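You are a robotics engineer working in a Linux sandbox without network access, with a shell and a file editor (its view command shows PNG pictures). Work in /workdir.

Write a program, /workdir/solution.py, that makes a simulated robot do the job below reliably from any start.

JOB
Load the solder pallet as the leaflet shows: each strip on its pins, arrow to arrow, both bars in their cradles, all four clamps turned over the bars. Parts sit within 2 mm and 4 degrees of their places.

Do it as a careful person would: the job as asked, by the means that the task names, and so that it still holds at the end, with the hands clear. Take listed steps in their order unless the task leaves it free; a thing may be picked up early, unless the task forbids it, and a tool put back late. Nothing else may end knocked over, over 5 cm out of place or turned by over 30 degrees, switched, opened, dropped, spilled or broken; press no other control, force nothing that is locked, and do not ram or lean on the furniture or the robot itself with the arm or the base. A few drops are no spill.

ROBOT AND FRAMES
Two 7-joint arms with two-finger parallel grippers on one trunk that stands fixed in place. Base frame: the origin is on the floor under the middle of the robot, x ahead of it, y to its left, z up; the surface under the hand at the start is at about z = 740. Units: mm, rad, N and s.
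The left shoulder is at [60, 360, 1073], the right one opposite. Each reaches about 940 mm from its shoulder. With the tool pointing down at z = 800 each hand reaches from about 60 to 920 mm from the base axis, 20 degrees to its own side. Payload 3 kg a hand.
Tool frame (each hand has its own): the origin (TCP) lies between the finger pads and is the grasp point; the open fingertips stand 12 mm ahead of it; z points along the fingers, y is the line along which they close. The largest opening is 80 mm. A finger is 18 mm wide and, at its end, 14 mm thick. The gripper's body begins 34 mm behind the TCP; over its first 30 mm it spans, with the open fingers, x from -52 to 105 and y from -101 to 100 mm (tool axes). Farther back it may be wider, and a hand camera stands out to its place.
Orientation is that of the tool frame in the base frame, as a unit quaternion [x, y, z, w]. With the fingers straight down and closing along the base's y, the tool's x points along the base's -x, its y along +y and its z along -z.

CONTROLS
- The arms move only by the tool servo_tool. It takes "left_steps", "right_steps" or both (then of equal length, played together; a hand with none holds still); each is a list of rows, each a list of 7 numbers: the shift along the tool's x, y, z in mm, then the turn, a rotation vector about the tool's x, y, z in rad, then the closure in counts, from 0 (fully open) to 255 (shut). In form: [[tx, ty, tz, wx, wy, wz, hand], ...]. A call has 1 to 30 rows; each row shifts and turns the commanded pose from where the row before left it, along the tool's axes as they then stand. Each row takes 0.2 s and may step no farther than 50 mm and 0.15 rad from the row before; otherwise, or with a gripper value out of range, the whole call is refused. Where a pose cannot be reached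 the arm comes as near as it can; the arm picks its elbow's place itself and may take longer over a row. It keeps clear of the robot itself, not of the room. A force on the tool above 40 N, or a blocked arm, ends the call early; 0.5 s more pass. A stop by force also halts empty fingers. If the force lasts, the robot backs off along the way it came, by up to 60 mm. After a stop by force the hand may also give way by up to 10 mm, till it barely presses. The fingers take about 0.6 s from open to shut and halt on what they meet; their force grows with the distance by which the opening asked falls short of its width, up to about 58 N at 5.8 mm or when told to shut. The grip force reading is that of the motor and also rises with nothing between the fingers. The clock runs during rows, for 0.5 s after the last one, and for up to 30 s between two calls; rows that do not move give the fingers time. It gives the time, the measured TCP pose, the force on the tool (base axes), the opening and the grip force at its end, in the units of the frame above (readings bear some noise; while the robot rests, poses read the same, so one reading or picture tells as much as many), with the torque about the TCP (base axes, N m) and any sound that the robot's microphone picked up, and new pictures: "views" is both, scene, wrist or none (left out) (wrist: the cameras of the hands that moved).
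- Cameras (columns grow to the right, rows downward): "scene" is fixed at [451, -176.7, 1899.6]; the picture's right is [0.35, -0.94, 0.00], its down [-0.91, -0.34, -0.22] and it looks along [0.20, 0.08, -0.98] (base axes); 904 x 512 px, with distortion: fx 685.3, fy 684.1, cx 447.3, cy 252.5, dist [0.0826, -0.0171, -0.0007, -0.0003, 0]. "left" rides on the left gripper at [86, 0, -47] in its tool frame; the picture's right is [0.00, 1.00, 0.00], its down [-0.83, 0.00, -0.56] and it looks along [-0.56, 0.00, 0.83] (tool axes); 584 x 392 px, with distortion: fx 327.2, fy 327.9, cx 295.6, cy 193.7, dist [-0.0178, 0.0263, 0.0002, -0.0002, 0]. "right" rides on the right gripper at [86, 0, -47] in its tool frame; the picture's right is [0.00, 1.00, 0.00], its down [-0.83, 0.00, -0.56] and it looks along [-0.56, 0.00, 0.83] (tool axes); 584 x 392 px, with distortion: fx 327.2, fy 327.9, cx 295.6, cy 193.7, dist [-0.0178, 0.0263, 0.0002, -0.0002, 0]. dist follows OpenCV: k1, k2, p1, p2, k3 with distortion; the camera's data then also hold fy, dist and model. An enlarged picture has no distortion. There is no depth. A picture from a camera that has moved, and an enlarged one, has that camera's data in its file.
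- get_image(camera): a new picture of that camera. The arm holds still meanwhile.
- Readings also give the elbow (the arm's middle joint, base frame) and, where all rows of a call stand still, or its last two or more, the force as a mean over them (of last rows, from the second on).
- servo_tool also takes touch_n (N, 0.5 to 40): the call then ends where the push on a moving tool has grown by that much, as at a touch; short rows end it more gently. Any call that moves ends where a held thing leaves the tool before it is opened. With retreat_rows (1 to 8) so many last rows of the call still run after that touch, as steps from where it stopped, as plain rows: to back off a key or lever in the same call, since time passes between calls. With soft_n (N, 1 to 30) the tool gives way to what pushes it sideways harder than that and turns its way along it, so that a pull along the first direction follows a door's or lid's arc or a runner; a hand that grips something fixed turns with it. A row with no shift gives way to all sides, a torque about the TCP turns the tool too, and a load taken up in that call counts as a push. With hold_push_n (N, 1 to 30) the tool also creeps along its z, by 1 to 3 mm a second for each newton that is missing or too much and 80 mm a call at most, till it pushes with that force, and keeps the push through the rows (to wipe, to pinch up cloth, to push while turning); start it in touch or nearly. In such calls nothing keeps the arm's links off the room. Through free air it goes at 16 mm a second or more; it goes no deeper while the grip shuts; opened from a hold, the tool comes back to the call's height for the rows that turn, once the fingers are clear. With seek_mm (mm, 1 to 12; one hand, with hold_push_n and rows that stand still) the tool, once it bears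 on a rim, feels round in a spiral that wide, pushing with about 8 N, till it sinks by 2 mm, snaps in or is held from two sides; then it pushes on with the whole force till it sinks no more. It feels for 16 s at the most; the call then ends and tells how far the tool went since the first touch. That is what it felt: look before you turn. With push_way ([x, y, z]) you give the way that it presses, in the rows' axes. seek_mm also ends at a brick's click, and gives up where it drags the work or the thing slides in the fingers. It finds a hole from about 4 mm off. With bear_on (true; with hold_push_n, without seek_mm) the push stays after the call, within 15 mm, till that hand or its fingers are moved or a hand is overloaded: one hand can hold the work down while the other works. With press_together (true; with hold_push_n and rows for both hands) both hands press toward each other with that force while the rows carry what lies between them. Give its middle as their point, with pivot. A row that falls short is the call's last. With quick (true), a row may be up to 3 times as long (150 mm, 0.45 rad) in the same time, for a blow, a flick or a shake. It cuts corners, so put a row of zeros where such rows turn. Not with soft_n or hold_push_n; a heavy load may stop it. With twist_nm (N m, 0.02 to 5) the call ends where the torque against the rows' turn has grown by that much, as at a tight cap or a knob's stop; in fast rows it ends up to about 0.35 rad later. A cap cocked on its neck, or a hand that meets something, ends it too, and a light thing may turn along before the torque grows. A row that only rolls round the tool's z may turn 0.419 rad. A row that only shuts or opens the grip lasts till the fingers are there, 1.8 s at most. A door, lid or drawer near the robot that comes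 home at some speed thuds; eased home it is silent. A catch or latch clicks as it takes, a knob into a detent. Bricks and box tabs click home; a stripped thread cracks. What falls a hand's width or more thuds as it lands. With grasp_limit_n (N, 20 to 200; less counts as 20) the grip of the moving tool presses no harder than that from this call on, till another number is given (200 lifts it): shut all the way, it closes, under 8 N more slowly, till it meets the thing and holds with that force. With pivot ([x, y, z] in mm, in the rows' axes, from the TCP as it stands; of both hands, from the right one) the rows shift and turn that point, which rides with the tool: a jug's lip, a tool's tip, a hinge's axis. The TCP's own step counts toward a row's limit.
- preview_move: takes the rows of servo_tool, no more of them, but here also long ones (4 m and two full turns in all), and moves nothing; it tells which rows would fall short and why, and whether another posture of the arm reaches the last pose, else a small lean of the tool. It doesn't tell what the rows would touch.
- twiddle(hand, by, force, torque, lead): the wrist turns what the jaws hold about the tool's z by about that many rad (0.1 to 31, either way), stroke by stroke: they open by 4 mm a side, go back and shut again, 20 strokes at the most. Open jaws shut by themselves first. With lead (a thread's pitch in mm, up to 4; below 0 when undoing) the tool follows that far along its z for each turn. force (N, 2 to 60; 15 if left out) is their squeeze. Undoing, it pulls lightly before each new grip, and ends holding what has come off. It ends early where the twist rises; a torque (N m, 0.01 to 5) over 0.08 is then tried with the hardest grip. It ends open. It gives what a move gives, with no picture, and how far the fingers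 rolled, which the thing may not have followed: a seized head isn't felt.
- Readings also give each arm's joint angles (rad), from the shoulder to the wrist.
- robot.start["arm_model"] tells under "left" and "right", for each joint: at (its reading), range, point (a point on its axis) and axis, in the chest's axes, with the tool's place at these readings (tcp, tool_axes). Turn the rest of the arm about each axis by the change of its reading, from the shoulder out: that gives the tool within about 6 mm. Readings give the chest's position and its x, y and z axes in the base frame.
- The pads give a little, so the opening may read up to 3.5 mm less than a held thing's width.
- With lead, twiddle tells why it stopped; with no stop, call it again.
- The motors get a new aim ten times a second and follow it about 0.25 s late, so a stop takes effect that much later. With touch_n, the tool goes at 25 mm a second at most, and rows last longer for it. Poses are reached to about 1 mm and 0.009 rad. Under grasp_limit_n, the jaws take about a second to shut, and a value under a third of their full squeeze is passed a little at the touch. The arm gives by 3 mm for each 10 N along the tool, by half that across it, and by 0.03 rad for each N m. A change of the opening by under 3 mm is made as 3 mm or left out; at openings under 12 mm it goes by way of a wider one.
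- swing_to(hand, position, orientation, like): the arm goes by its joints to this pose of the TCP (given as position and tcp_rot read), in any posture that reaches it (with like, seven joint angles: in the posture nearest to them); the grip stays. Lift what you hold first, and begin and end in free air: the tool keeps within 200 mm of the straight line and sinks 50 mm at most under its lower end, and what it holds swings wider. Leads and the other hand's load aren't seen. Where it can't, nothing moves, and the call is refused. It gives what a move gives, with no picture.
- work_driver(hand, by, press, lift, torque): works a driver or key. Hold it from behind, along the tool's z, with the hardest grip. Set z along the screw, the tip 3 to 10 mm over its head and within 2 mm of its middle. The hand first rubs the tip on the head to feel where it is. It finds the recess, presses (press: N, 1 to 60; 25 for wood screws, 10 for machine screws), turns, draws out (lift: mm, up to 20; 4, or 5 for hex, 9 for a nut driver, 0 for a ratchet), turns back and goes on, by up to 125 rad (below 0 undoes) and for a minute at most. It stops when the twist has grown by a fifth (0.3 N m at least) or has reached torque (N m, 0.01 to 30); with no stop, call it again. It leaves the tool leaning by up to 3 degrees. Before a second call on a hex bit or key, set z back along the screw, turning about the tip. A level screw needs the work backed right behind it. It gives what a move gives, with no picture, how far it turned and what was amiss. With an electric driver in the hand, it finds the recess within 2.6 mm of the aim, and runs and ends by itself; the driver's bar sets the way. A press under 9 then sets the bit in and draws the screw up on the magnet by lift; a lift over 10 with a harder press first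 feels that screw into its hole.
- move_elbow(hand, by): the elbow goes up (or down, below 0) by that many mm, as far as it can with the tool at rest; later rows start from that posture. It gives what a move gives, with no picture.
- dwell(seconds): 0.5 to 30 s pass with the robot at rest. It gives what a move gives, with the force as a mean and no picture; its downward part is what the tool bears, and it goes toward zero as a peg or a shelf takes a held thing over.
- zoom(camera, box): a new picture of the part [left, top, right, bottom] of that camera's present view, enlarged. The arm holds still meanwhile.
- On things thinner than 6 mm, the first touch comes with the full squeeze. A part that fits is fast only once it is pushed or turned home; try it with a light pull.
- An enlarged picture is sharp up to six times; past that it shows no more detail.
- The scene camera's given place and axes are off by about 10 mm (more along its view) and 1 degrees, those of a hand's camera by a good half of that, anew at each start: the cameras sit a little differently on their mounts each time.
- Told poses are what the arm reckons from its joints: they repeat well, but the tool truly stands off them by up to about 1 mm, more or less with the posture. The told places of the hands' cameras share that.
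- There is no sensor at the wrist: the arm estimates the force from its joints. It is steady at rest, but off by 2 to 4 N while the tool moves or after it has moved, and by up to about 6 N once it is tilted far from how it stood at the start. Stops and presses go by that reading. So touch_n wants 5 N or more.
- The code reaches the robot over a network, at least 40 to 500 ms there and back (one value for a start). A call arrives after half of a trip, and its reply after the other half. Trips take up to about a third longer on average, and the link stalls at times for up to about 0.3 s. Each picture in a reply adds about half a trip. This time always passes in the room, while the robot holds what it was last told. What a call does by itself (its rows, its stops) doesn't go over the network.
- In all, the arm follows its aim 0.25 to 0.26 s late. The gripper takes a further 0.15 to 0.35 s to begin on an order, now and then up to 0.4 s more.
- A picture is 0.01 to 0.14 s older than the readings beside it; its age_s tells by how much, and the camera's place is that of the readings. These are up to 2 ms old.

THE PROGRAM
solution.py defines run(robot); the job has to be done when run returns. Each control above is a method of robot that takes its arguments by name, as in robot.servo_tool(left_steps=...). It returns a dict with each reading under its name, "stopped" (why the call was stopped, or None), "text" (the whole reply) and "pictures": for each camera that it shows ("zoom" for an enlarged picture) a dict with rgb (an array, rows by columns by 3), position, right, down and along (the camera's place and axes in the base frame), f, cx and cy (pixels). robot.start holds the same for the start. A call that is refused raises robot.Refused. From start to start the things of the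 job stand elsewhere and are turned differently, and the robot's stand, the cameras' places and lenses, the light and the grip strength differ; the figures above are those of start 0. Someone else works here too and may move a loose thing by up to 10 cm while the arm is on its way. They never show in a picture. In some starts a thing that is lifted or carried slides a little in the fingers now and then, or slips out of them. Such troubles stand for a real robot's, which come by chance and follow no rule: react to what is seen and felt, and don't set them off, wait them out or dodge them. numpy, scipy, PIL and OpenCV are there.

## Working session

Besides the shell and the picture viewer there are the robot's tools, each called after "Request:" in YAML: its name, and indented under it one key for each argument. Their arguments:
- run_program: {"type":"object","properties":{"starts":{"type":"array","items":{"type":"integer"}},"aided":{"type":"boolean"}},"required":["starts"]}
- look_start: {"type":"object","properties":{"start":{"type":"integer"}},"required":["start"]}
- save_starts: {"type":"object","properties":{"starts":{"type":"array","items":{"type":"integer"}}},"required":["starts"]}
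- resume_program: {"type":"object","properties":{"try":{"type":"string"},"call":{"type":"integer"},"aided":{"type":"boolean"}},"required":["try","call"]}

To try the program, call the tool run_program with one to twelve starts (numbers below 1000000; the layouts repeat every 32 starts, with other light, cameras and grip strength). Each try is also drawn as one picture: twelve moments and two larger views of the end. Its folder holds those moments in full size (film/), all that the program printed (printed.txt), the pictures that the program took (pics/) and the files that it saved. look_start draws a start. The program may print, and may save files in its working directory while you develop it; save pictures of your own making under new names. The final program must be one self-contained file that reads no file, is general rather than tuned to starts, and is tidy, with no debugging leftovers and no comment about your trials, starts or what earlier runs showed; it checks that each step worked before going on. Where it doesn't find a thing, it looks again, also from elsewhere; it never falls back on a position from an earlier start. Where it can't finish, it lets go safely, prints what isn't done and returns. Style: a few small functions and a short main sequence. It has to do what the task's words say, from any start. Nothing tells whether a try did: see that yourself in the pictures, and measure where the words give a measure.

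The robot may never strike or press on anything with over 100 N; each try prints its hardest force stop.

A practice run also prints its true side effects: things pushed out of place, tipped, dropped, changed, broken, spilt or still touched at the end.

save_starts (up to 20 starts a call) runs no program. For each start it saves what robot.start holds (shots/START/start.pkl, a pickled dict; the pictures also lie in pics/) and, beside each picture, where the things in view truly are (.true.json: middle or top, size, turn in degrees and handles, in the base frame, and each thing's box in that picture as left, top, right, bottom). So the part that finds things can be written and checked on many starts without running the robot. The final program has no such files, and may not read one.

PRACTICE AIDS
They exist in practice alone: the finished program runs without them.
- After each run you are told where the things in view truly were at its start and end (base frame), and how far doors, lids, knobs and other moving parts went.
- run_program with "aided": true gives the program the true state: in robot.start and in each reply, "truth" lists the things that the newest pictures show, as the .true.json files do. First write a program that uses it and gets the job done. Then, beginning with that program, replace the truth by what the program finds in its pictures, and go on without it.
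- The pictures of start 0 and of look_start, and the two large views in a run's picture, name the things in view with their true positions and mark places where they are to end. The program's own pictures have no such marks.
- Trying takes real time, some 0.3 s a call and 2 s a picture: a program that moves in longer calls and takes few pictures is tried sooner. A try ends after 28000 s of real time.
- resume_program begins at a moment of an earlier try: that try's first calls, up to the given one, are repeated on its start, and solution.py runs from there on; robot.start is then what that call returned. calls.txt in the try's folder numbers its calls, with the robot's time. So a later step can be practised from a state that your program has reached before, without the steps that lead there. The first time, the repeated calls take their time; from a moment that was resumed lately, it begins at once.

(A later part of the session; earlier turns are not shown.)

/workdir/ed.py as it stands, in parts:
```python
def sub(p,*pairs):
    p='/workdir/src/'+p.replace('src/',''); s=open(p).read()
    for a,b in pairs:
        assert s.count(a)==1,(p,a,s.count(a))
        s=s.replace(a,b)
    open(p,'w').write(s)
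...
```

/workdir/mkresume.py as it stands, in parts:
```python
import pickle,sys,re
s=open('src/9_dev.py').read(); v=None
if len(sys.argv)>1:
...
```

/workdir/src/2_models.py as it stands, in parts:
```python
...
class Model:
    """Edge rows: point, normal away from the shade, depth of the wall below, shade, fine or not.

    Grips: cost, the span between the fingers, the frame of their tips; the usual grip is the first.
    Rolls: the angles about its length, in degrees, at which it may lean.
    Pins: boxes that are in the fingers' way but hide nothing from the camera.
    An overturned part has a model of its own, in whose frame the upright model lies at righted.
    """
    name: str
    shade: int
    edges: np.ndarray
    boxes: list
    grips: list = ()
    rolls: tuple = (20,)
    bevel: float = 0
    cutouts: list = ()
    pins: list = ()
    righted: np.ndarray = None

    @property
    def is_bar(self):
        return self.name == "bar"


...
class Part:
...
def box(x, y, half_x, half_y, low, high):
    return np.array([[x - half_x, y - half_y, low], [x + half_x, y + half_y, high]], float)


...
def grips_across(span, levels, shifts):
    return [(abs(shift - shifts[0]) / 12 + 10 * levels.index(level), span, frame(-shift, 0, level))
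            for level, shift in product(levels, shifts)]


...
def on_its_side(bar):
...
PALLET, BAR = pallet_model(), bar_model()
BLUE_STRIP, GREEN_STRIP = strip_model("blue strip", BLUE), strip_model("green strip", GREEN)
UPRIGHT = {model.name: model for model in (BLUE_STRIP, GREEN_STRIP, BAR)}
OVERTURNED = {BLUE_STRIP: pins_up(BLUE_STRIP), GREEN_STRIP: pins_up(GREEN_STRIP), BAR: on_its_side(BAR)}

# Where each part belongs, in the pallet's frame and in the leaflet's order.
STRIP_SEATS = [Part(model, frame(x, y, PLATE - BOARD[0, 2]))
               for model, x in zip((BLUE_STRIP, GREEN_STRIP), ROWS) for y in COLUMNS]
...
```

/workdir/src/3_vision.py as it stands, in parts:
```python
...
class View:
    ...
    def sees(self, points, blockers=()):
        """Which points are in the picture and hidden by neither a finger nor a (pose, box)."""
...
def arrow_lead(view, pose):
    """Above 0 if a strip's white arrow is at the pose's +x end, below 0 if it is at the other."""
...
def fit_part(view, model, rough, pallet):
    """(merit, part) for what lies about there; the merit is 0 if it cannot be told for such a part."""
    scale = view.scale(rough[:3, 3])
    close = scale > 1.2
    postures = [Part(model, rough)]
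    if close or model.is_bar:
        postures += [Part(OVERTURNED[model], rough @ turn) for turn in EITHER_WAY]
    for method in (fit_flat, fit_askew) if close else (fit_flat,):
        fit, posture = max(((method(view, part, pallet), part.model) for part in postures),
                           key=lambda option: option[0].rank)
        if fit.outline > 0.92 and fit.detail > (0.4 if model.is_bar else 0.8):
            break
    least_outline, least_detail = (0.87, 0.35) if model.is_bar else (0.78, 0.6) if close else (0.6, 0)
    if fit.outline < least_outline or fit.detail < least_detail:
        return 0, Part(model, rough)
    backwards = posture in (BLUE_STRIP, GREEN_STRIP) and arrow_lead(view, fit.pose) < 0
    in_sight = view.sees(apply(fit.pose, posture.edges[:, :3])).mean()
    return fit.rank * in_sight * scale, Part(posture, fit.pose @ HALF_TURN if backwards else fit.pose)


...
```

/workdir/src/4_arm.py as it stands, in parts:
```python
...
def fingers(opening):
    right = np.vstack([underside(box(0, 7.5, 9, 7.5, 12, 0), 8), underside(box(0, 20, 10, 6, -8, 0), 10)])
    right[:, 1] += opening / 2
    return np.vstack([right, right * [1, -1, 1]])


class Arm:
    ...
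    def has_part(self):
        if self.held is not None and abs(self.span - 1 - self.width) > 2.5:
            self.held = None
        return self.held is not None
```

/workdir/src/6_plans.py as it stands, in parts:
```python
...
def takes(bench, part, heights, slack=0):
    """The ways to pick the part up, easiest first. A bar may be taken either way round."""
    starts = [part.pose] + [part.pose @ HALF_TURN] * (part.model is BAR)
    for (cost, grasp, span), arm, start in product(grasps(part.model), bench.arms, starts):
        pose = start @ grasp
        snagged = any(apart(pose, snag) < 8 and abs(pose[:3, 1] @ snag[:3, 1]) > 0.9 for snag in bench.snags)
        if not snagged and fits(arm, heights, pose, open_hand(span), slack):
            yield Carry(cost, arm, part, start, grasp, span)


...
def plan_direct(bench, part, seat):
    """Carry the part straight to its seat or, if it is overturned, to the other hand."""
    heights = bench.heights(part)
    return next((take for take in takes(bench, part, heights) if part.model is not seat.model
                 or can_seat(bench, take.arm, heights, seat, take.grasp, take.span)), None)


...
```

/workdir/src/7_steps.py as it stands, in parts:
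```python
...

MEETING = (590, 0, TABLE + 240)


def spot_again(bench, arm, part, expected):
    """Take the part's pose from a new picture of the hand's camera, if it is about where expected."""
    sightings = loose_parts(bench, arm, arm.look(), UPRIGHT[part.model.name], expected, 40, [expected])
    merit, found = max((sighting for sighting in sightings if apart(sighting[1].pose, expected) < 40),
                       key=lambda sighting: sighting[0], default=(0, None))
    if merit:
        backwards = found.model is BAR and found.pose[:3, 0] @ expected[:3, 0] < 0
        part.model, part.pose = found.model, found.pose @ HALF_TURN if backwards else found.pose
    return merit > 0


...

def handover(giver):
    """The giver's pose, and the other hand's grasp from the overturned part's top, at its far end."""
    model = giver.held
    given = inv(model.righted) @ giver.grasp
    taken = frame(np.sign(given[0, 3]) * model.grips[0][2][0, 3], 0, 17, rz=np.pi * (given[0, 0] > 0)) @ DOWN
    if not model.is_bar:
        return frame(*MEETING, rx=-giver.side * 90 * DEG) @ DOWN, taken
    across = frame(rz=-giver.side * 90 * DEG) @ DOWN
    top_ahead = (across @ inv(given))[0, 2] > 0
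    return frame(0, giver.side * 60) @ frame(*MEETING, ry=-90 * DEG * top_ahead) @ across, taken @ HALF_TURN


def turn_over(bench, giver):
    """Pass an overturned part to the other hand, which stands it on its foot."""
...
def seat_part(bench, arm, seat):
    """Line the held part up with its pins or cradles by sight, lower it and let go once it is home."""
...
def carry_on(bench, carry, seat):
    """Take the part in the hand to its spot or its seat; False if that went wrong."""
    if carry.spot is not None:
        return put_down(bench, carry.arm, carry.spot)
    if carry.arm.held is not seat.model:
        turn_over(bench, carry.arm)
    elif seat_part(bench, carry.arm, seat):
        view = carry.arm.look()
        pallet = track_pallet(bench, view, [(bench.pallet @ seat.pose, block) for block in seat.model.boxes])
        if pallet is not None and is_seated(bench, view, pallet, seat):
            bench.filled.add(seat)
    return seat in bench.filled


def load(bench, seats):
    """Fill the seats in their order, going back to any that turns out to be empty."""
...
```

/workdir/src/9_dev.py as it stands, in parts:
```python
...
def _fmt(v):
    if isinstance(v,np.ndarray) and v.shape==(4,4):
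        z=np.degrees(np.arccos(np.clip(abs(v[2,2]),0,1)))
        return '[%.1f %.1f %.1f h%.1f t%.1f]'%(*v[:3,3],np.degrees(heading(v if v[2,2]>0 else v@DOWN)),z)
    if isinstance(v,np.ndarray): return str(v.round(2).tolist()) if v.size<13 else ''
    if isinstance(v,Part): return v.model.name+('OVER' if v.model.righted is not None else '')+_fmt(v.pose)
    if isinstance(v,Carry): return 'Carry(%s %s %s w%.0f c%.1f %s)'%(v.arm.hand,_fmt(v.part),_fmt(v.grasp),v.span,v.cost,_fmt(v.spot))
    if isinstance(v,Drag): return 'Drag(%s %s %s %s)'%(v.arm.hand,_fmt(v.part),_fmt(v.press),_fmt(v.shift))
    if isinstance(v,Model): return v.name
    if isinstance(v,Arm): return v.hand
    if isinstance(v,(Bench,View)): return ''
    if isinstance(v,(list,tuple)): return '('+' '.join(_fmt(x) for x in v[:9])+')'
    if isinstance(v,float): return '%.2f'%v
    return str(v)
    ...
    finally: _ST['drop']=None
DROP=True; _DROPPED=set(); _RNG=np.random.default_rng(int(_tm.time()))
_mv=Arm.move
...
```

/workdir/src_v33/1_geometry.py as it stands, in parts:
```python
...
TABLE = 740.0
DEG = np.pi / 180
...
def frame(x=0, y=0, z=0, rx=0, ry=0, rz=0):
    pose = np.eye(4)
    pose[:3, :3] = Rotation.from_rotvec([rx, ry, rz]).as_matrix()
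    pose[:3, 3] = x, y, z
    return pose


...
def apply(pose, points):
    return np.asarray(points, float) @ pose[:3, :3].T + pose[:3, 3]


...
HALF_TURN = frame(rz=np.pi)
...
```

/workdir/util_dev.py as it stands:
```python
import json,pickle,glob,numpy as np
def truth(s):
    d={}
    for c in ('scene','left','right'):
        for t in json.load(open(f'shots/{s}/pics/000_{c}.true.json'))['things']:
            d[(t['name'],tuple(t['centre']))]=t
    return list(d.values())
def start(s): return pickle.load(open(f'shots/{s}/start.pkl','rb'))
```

View /workdir/pics/t6.png

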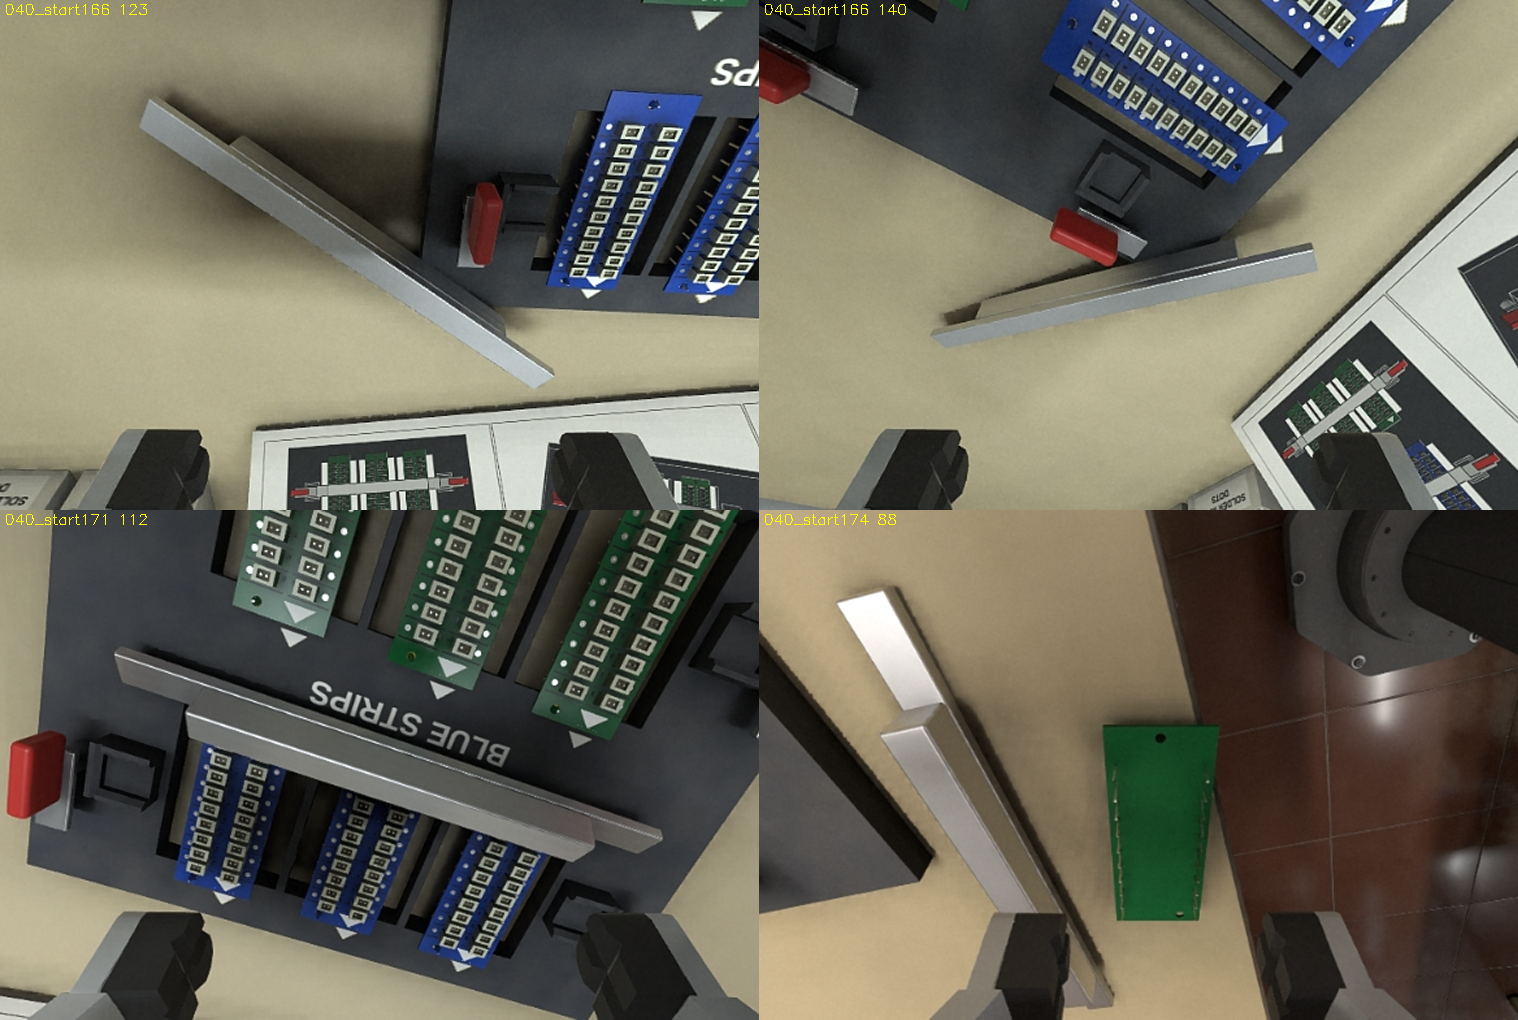

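```bash
cd /workdir && ls runs/040_start174/film; sed -n 271,275p runs/040_start174/calls.txt | cut -c1-200; python3 - <<'E'
import pickle,glob
s=pickle.load(open(sorted(glob.glob('shots/*/start.pkl'))[0],'rb'))
print(s['arm_model']['left']['range'])
E
grep -h -A6 ">turn_over" runs/0[2-4]*/log.txt | grep " t[5-9][0-9]\.[0-9]\] w [56]" | cut -c1-125 | head -30
```

```text
00_0s.png
01_40s.png
02_83s.png
03_145s.png
04_217s.png
05_313s.png
06_483s.png
07_675s.png
08_899s.png
09_1069s.png
10_1251s.png
11_1421s.png
271 710.7 s servo_tool
272 715.6 s servo_tool
273 719.4 s servo_tool
274 720.5 s servo_tool
275 724.8 s servo_tool
[[-2.86234, 2.86234], [-1.72788, 1.72788], [-2.86234, 2.86234], [0.10472, 3.03687], [-2.86234, 2.86234], [-0.57596, 3.12414], [-3.64774, 2.07694]]
    .165 l [638.6 117.1 980.6 h179.8 t89.8] w 60.20 F [-2.3, -1.7, -1.5] j [0.2, 0.5, -0.1, 2.0, 1.7, 1.6, -0.9] t 450.50 
    .166 l [638.5 16.5 980.8 h-180.0 t89.9] w 60.20 F [-0.9, -1.0, -0.8] j [0.3, 0.6, -0.1, 1.9, 1.8, 1.4, -0.9] t 455.60 
    .168 r [589.4 0.6 980.2 h0.1 t89.8] w 58.60 F [-0.6, 4.7, 0.4] j [-0.9, 1.7, 1.4, 2.2, -0.1, 0.3, -0.1] t 458.50 
    .29 l [482.1 58.4 970.4 h-89.8 t89.9] w 60.00 F [-0.5, -2.6, -0.9] j [0.6, 0.1, 0.3, 2.6, -2.2, 1.4, 1.2] t 603.80 
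    .30 l [582.3 59.2 970.8 h-89.8 t89.8] w 60.00 F [-0.2, -2.4, -1.0] j [0.5, 0.3, 0.2, 2.4, -2.4, 1.2, 1.2] t 608.70 
    .218 l [639.0 116.7 978.9 h0.2 t89.7] w 59.90 F [0.1, -0.8, -1.3] j [0.2, 0.5, -0.1, 2.0, 1.7, 1.6, -0.9] t 558.00 
    .219 l [638.6 16.4 978.5 h0.2 t89.5] w 59.90 F [1.6, -0.6, -1.2] j [0.3, 0.6, -0.1, 1.9, 1.8, 1.4, -0.9] t 562.80 
    .221 r [589.5 0.1 979.9 h0.1 t89.7] w 58.70 F [0.8, -1.7, -0.7] j [-0.2, 0.5, 0.5, 2.1, 1.7, 1.2, -1.0] t 565.70 
    .27 r [484.0 -58.6 971.1 h89.7 t89.9] w 60.00 F [-0.7, -6.2, 5.5] j [0.4, 0.1, 0.5, 2.6, -2.2, 1.4, 1.2] t 601.70 
    .28 r [585.1 -60.6 970.4 h89.7 t89.9] w 60.00 F [-1.1, -5.7, 6.4] j [0.3, 0.3, 0.4, 2.4, -2.4, 1.3, 1.2] t 606.80 
    .126 l [650.1 111.1 980.1 h-4.9 t89.7] w 59.80 F [-1.4, 0.1, -1.1] j [0.1, 0.6, -0.1, 1.9, 1.6, 1.6, -0.9] t 326.10 
    .127 l [640.7 11.0 979.3 h-5.0 t89.6] w 59.80 F [-2.1, 1.5, -0.9] j [0.3, 0.6, -0.0, 1.8, 1.7, 1.5, -0.9] t 331.00 
    .398 l [481.9 57.2 967.8 h-89.8 t89.9] w 60.00 F [1.1, 0.9, -0.3] j [0.6, 0.1, 0.3, 2.6, -2.2, 1.4, 1.2] t 1203.00 
    .399 l [583.5 58.0 967.0 h-89.7 t89.8] w 60.00 F [1.1, 1.7, -0.4] j [0.5, 0.3, 0.2, 2.4, -2.4, 1.2, 1.2] t 1208.40 
    .400 l [481.5 52.6 978.7 h90.0 t89.8] w 59.90 F [3.0, 5.8, -2.0] j [0.6, 0.1, 0.3, 2.6, -2.2, 1.3, 1.1] t 1062.20 
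    .401 l [582.2 52.5 979.0 h90.0 t89.8] w 59.90 F [3.5, 6.5, -1.6] j [0.6, 0.3, 0.2, 2.4, -2.4, 1.2, 1.1] t 1067.00 
    .135 l [647.4 112.9 979.3 h175.3 t89.8] w 60.10 F [2.9, 3.0, 0.0] j [0.1, 0.6, -0.1, 1.9, 1.6, 1.6, -0.9] t 418.60 
    .136 l [638.2 12.2 979.7 h175.3 t89.8] w 60.10 F [1.9, 3.3, 0.7] j [0.3, 0.6, -0.0, 1.8, 1.7, 1.5, -0.9] t 423.90 
    .138 r [589.1 0.6 980.1 h-179.8 t89.8] w 58.70 F [0.1, -1.6, -0.1] j [-0.2, 0.6, 0.6, 2.1, 1.6, 1.2, -1.0] t 427.30 
    .469 l [483.1 58.2 971.2 h90.5 t89.7] w 60.00 F [-3.4, -2.8, 3.0] j [0.6, 0.1, 0.3, 2.6, -2.2, 1.4, 1.2] t 1244.00 
    .470 l [582.7 59.7 972.0 h90.5 t89.7] w 60.00 F [-4.7, -5.0, 3.2] j [0.5, 0.3, 0.2, 2.4, -2.4, 1.3, 1.2] t 1248.80 
    .78 r [616.5 -124.5 979.5 h169.6 t89.9] w 60.50 F [0.0, -1.2, 0.9] j [0.3, 0.4, -0.2, 2.2, 1.9, 1.5, -1.0] t 739.20 
    .79 r [634.8 -24.1 980.8 h169.6 t89.9] w 60.50 F [0.7, -3.4, 1.5] j [0.4, 0.5, -0.1, 2.0, 2.0, 1.4, -1.0] t 744.20 
    .81 l [589.1 1.5 979.3 h179.8 t89.8] w 58.40 F [-2.7, -3.0, -1.2] j [-0.7, 0.9, 1.1, 2.1, 1.3, 0.8, -1.0] t 746.70 
    .273 l [547.7 147.6 1006.6 h0.0 t58.8] w 60.10 F [-3.3, 0.1, -2.5] j [0.3, 0.1, -0.2, 2.3, 1.3, 1.1, -0.7] t 719.40 STOP 
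    .274 l [545.6 147.9 1008.3 h-0.3 t58.9] w 60.10 F [-2.4, -0.1, -2.4] j [0.3, 0.1, -0.2, 2.3, 1.3, 1.1, -0.7] t 720.50 STO
    .312 l [542.1 155.6 1007.0 h-0.8 t55.8] w 60.10 F [-2.7, 0.0, -1.1] j [0.3, 0.0, -0.2, 2.3, 1.2, 1.1, -0.7] t 842.20 STOP
    .313 l [539.1 161.0 1011.0 h-1.0 t55.9] w 60.10 F [-2.8, -0.2, -0.4] j [0.3, 0.0, -0.2, 2.4, 1.2, 1.1, -0.7] t 843.40 STO
    .387 l [553.6 148.6 1002.4 h-0.1 t60.4] w 60.10 F [-3.1, 0.2, -1.7] j [0.3, 0.1, -0.2, 2.3, 1.3, 1.1, -0.7] t 1090.50 STO
    .388 l [550.1 151.4 1006.3 h-0.8 t60.4] w 60.10 F [-2.3, 0.4, -1.5] j [0.3, 0.1, -0.2, 2.3, 1.3, 1.1, -0.7] t 1091.70 STO
```

```bash
cd /workdir && python3 - <<'E'
import cv2,numpy as np
a=[cv2.imread('runs/040_start174/film/%s.png'%n) for n in ('07_675s','09_1069s')]
print(a[0].shape); cv2.imwrite('pics/t7.png',np.hstack(a))
E
sed -n 273p runs/040_start174/calls.txt; grep -n "\.273 " runs/040_start174/log.txt | cut -c130-420
```

```text
(400, 640, 3)
273 719.4 s servo_tool
stopped in row 16 (left hand): the arm was blocked; the commanded pose is now the measured one
```

View /workdir/pics/t7.png

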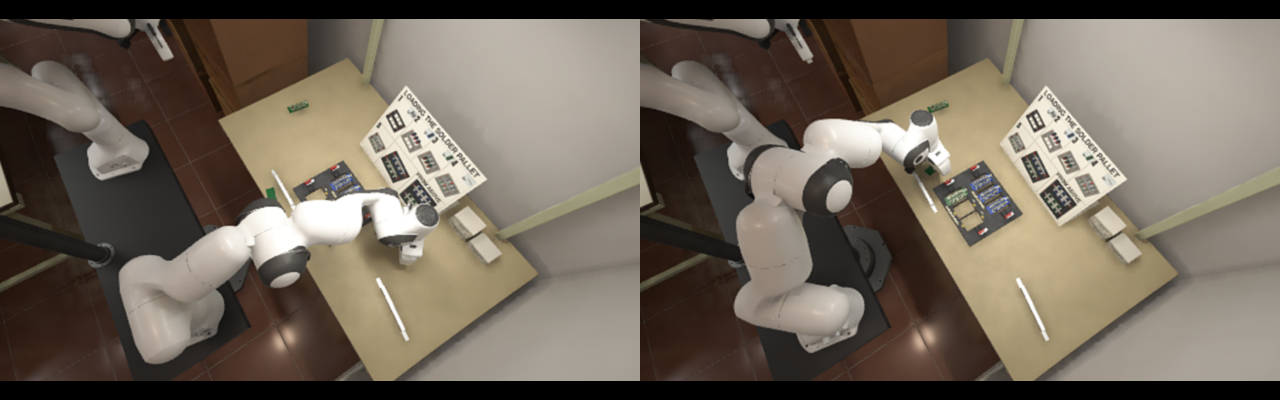

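```bash
cd /workdir && python3 - <<'E'
from util_dev import truth
for s in range(32):
    T=truth(s); p=[x for x in T if 'pallet' in x['name']]
    c=[x for x in T if 'carton' in x['name'] or 'trolley' in x['name'] or 'shelf' in x['name']]
    if c and p: print(s,'pallet',p[0]['centre'][:2],[(x['name'][-10:],[round(v) for v in x['centre']],[round(v) for v in x['size']]) for x in c][:2])
E
```

```text
5 pallet [665.0, -170.0] [('ead carton', [742, 766, 1000], [520, 400, 400])]
23 pallet [665.0, -170.0] [('ead carton', [742, 766, 1000], [520, 400, 400])]
```

```bash
cd /workdir && grep -l "was blocked" runs/0[1-4]*/log.txt | tr '\n' ' '; python3 - <<'E'
from ed import sub,func
sub('src/7_steps.py',('''MEETING = (590, 0, TABLE + 240)


''',''),('''def handover(giver):
    """The giver's pose, and the other hand's grasp from the overturned part's top, at its far end."""
    model = giver.held
''','''def handover(bench, giver):
    """The giver's pose, and the other hand's grasp from the overturned part's top, at its far end."""
    model, meeting = giver.held, (590, min(bench.pallet[1, 3] + 150, 0), TABLE + 240)
'''),('frame(*MEETING, rx=','frame(*meeting, rx='),('frame(*MEETING, ry=','frame(*meeting, ry='),('handover(giver)\n    giver.rise','handover(bench, giver)\n    giver.rise'),
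('''    if carry.arm.held is not seat.model:
        turn_over(bench, carry.arm)
    elif seat_part(bench, carry.arm, seat):
''','''    if carry.arm.held is OVERTURNED[seat.model]:
        turn_over(bench, carry.arm)
    elif carry.arm.held is seat.model and seat_part(bench, carry.arm, seat):
'''))
sub('src/2_models.py',('''on_its_side(BAR)}
''','''on_its_side(BAR)}
LEANING_BAR = replace(BAR, boxes=[box(0, 0, 106, 11.5, 0, 21)], grips=grips_across(23, (5, 9), (36, 46, 56, 20)),
                      squeeze=10)
'''),('''    Pins: boxes''','''    Squeeze: how much narrower than the span it may turn out between the fingers.
    Pins: boxes'''),('''    bevel: float = 0
''','''    squeeze: float = 0
    bevel: float = 0
'''))
sub('src/4_arm.py',('''abs(self.span - 1 - self.width) > 2.5:''','''not -1.5 < self.span - self.width < 3.5 + self.held.squeeze:'''))
sub('src/3_vision.py',('''    backwards = posture in (BLUE_STRIP, GREEN_STRIP) and arrow_lead(view, fit.pose) < 0
    in_sight = view.sees(apply(fit.pose, posture.edges[:, :3])).mean()
    return fit.rank * in_sight * scale, Part(posture, fit.pose @ HALF_TURN if backwards else fit.pose)
''','''    merit = fit.rank * scale * view.sees(apply(fit.pose, posture.edges[:, :3])).mean()
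    roll = np.arctan2(*fit.pose[2, 1:3])
    if model.is_bar and abs(roll) > 18 * DEG:
        return merit, Part(LEANING_BAR, fit.pose @ frame(z=posture.boxes[1][1, 2] / 2, rx=-roll) @ frame(z=-10.5))
    backwards = posture in (BLUE_STRIP, GREEN_STRIP) and arrow_lead(view, fit.pose) < 0
    return merit, Part(posture, fit.pose @ HALF_TURN if backwards else fit.pose)
'''))
sub('src/7_steps.py',("backwards = found.model is BAR and","backwards = found.model in (BAR, LEANING_BAR) and"))
sub('src/6_plans.py',("* (part.model is BAR)","* (part.model in (BAR, LEANING_BAR))"),
('''or, if it is overturned, to the other hand."""''','''or, if it is not upright, to where it is set right."""'''))
sub('src/9_dev.py',("('OVER' if v.model.righted is not None else '')","('OVER' if v.model.righted is not None else 'LEAN' if v.model.squeeze else '')"))
E
python3 mkresume.py 040_start171 012345; sed -i "s/^DROP=True/DROP=False/" src/9_dev.py; ./build.sh; python3 - <<'E'
from dv import *
p=frame(1,2,3,rz=0.7)@frame(rx=0.5); print(np.arctan2(*p[2,1:3]))
E
```

```text
runs/016_start99/log.txt runs/040_start174/log.txt 1579 solution.py
0.5
```

Request:
resume_program:
  try: "040_start171"
  call: 348

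```text
start 171: the program ran to its end; ended at 1258 s after 148 calls; force stops 0; side effects: none; picture: runs/041_start171/film.png
truly, at the start (base frame, mm): green socket strip middle [806.0, 105.0, 748.0], turned -83.0 degrees; green socket strip middle [859.0, -398.0, 748.0], turned -176.0 degrees; green socket strip middle [650.0, 98.0, 748.0], turned -106.0 degrees; blue socket strip middle [728.0, -351.0, 748.0], turned -133.0 degrees; blue socket strip middle [602.0, 184.0, 748.0], turned 110.0 degrees; blue socket strip middle [844.0, -524.0, 748.0], turned -35.0 degrees; hold-down bar middle [705.0, 300.0, 749.0], turned -156.0 degrees; hold-down bar middle [682.0, -453.0, 749.0], turned -4.0 degrees; front right turn clamp middle [658.0, -239.0, 774.0], turned to 0.0 degrees (shut 0.0, open 90.0); front left turn clamp middle [658.0, -1.0, 774.0], turned to 0.0 degrees (shut 0.0, open 90.0); black solder pallet middle [715.0, -120.0, 752.0], turned -90.0 degrees; back right turn clamp middle [778.0, -239.0, 774.0], turned to 0.0 degrees (shut 0.0, open 90.0); back left turn clamp middle [778.0, -1.0, 774.0], turned to 0.0 degrees (shut 0.0, open 90.0)
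truly, at the end (base frame, mm): green socket strip middle [662.0, -121.0, 751.0], turned -89.0 degrees; green socket strip middle [663.0, -179.0, 751.0], turned -89.0 degrees; green socket strip middle [660.0, -63.0, 751.0], turned -89.0 degrees; blue socket strip middle [780.0, -60.0, 751.0], turned -89.0 degrees; blue socket strip middle [782.0, -119.0, 751.0], turned -88.0 degrees; blue socket strip middle [783.0, -176.0, 751.0], turned -88.0 degrees; hold-down bar middle [662.0, -121.0, 769.0], turned -89.0 degrees; hold-down bar middle [781.0, -118.0, 769.0], turned -89.0 degrees; front right turn clamp middle [667.0, -240.0, 774.0], turned to 0.0 degrees (shut 0.0, open 90.0)
truly, parts that move: front right turn clamp turns from 0 (shut) to 90 (open) degrees: 0 at the start, 0 to 0 on the way, 0 at the end; front left turn clamp turns from 0 (shut) to 90 (open) degrees: 0 at the start, 0 to 0 on the way, 0 at the end; back right turn clamp turns from 0 (shut) to 90 (open) degrees: 0 at the start, 0 to 0 on the way, 0 at the end; back left turn clamp turns from 0 (shut) to 90 (open) degrees: 0 at the start, 0 to 0 on the way, 0 at the end
Stopped: dev
Not done: a clamp is not turned over its bar; a clamp is not turned over its bar; a clamp is not turned over its bar; a clamp is not turned over its bar
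```

```bash
cd /workdir; n=$(grep -n "plan Carry" runs/041_start171/log.txt | head -1 | cut -d: -f1); tail -n +$n runs/041_start171/log.txt | awk '/>survey/{s=1} /<survey/{s=0} !s||/noted|track_pallet/' | grep -v "err \|fit \|pic " | sed 's/ j \[.*\] t [0-9.]*//; s/^ *//' | cut -c1-135 | head -48
```

```text
<plan Carry(right barLEAN[736.9 -118.7 755.3 h90.6 t0.1] [-36.0 0.0 17.0 h0.0 t0.0] w23 c0.0 None) 0.0s
>pick  Carry(right barLEAN[736.9 -118.7 755.3 h90.6 t0.1] [-36.0 0.0 17.0 h0.0 t0.0] w23 c0.0 None)
.23 r [738.3 -157.9 861.0 h90.2 t0.3] w 31.40 F [0.7, -2.8, 0.0] 
<spot_again True 7.1s
.25 r [737.3 -154.6 794.3 h90.6 t0.3] w 31.40 F [0.0, -2.3, -0.1] 
.26 r [737.8 -154.3 773.0 h90.6 t0.6] w 31.40 F [0.6, -0.5, 0.1] 
.27 r [737.9 -154.4 772.7 h90.6 t0.6] w 13.80 F [0.3, -0.6, 0.0] 
.28 r [737.5 -154.5 798.2 h90.6 t0.6] w 13.80 F [0.3, -1.6, -1.2] 
<pick True 7.1s
>set_aside  right
>put_down  right [750.0 -330.0 740.0 h0.0 t0.0]
.29 r [714.7 -329.8 782.7 h0.3 t0.4] w 13.80 F [-1.3, -0.6, -1.6] 
<find_held [753.5 -329.7 758.3 h0.3 t0.6] 0.1s
slide bar [-2.75, 0.0, 7.61, -0.0, -0.0, -0.0]
.31 r [711.6 -329.8 763.7 h-0.1 t0.3] w 13.80 F [0.2, -0.8, -1.2] 
.32 r [711.7 -329.8 763.5 h-0.1 t0.5] w 27.80 F [-0.1, -1.4, -0.3] 
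.33 r [711.6 -329.8 813.8 h-0.1 t0.5] w 27.80 F [-0.6, -1.9, 0.5] 
<put_down True 0.2s
<set_aside None 0.2s
<track_pallet [722.1 -119.6 740.0 h1.6 t0.0] 0.1s
<track_pallet [722.1 -119.6 740.0 h1.7 t0.0] 0.1s
<track_pallet [721.8 -118.6 740.0 h1.6 t0.0] 0.1s
noted bar[747.3 -326.8 740.0 h-0.3 t0.0] bar[704.9 300.5 740.0 h23.9 t0.0] missing blue strip
noted blue strip[783.3 -174.3 745.1 h-0.1 t3.6] missing
<survey None 35.1s
<plan Carry(right blue strip[783.3 -174.3 745.1 h-0.1 t3.6] [24.0 -0.0 23.3 h180.0 t5.0] w22 c3.0 None) 0.0s
>pick  Carry(right blue strip[783.3 -174.3 745.1 h-0.1 t3.6] [24.0 -0.0 23.3 h180.0 t5.0] w22 c3.0 None)
.56 r [807.9 -171.3 823.1 h-179.7 t1.5] w 30.10 F [-0.3, -2.3, -0.6] 
.57 r [807.9 -171.4 823.2 h-179.8 t1.5] w 30.10 F [-0.2, -2.3, -0.6] 
<spot_again True 3.4s
<pick False 3.5s
<plan Carry(right blue strip[783.2 -174.4 745.8 h-0.1 t3.3] [-24.0 0.0 24.5 h0.0 t15.0] w22 c5.0 None) 0.0s
>pick  Carry(right blue strip[783.2 -174.4 745.8 h-0.1 t3.3] [-24.0 0.0 24.5 h0.0 t15.0] w22 c5.0 None)
.59 r [759.5 -171.8 828.2 h0.4 t18.2] w 30.10 F [0.5, -3.6, -0.5] 
.60 r [759.5 -171.9 828.1 h0.4 t18.2] w 30.10 F [0.5, -3.6, -0.6] 
<spot_again True 3.5s
.62 r [760.6 -174.1 792.8 h-0.2 t18.3] w 30.10 F [1.2, -0.4, -1.6] 
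.63 r [761.3 -174.8 772.4 h-0.2 t18.3] w 30.10 F [0.5, -2.3, 1.1] 
.64 r [761.1 -175.1 772.6 h-0.3 t18.8] w 20.50 F [0.6, -1.4, 2.9] 
.65 r [760.0 -174.5 796.8 h-0.3 t18.8] w 20.50 F [0.6, -0.7, -0.8] 
<pick True 3.5s
>seat_part  right blue strip[60.0 -58.0 2.8 h0.0 t0.0]
.66 r [759.8 -175.4 793.1 h1.6 t14.8] w 20.50 F [-0.2, -2.8, -0.2] 
<find_held [783.4 -174.7 768.0 h1.6 t0.5] 0.4s
slide blue strip [-0.13, 0.06, -0.64, -0.04, -0.53, 0.01]
<track_pallet [721.4 -119.9 740.2 h1.6 t0.0] 0.1s
>ease
.68 r [759.6 -177.2 785.8 h1.8 t15.4] w 20.50 F [0.7, -1.8, -1.5] 
```

```bash
cd /workdir; ls; wc -l src/*; cat build.sh; cat mkresume.py
```

```text
arrows.pkl
ba_dev.py
base_dev.py
build.sh
cal0.pkl
dv.py
ed.py
lg.sh
lg2.sh
lg3.sh
meas2_dev.py
meas_dev.py
mkresume.py
mont.py
o1.txt
o2.txt
pics
runs
shots
showp.py
sm.py
solution.py
src
src_v18
src_v33
start0
t1.py
t10.py
t11.py
t12.py
t13.py
t14.py
t15.py
t16.py
t17.py
t18.py
t19.py
t2.py
t20.py
t21.py
t22.py
t23.py
t24.py
t25.py
t26.py
t27.py
t28.py
t29.py
t3.py
t30.py
t31.py
t32.py
t33.py
t34.py
t35.py
t36.py
t37.py
t38.py
t4.py
t5.py
t6.py
t7.py
t8.py
t9.py
t_plan.py
test_det.py
tl.sh
util_dev.py
   62 src/1_geometry.py
  157 src/2_models.py
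  334 src/3_vision.py
  139 src/4_arm.py
  314 src/5_bench.py
  124 src/6_plans.py
  281 src/7_steps.py
   32 src/8_main.py
  136 src/9_dev.py
 1579 total
#!/bin/bash
cd /workdir
if [ "$1" = final ]; then cat src/[1-8]_*.py > solution.py; else cat src/[1-9]_*.py > solution.py; fi
python3 -c "import ast;ast.parse(open('solution.py').read())" && wc -l solution.py
import pickle,sys,re
s=open('src/9_dev.py').read(); v=None
if len(sys.argv)>1:
    R=pickle.load(open('runs/%s/pics.pkl'%sys.argv[1],'rb')); v={'filled':[int(c) for c in sys.argv[2]]}
    for p in R['pics']:
        if p['table'] is not None: v[p['hand']]=[[float(x) for x in p[k]] for k in ('mount','gains','table')]
open('src/9_dev.py','w').write(re.sub(r'^RESUME=.*','RESUME=%r'%v,s,flags=re.M))
```

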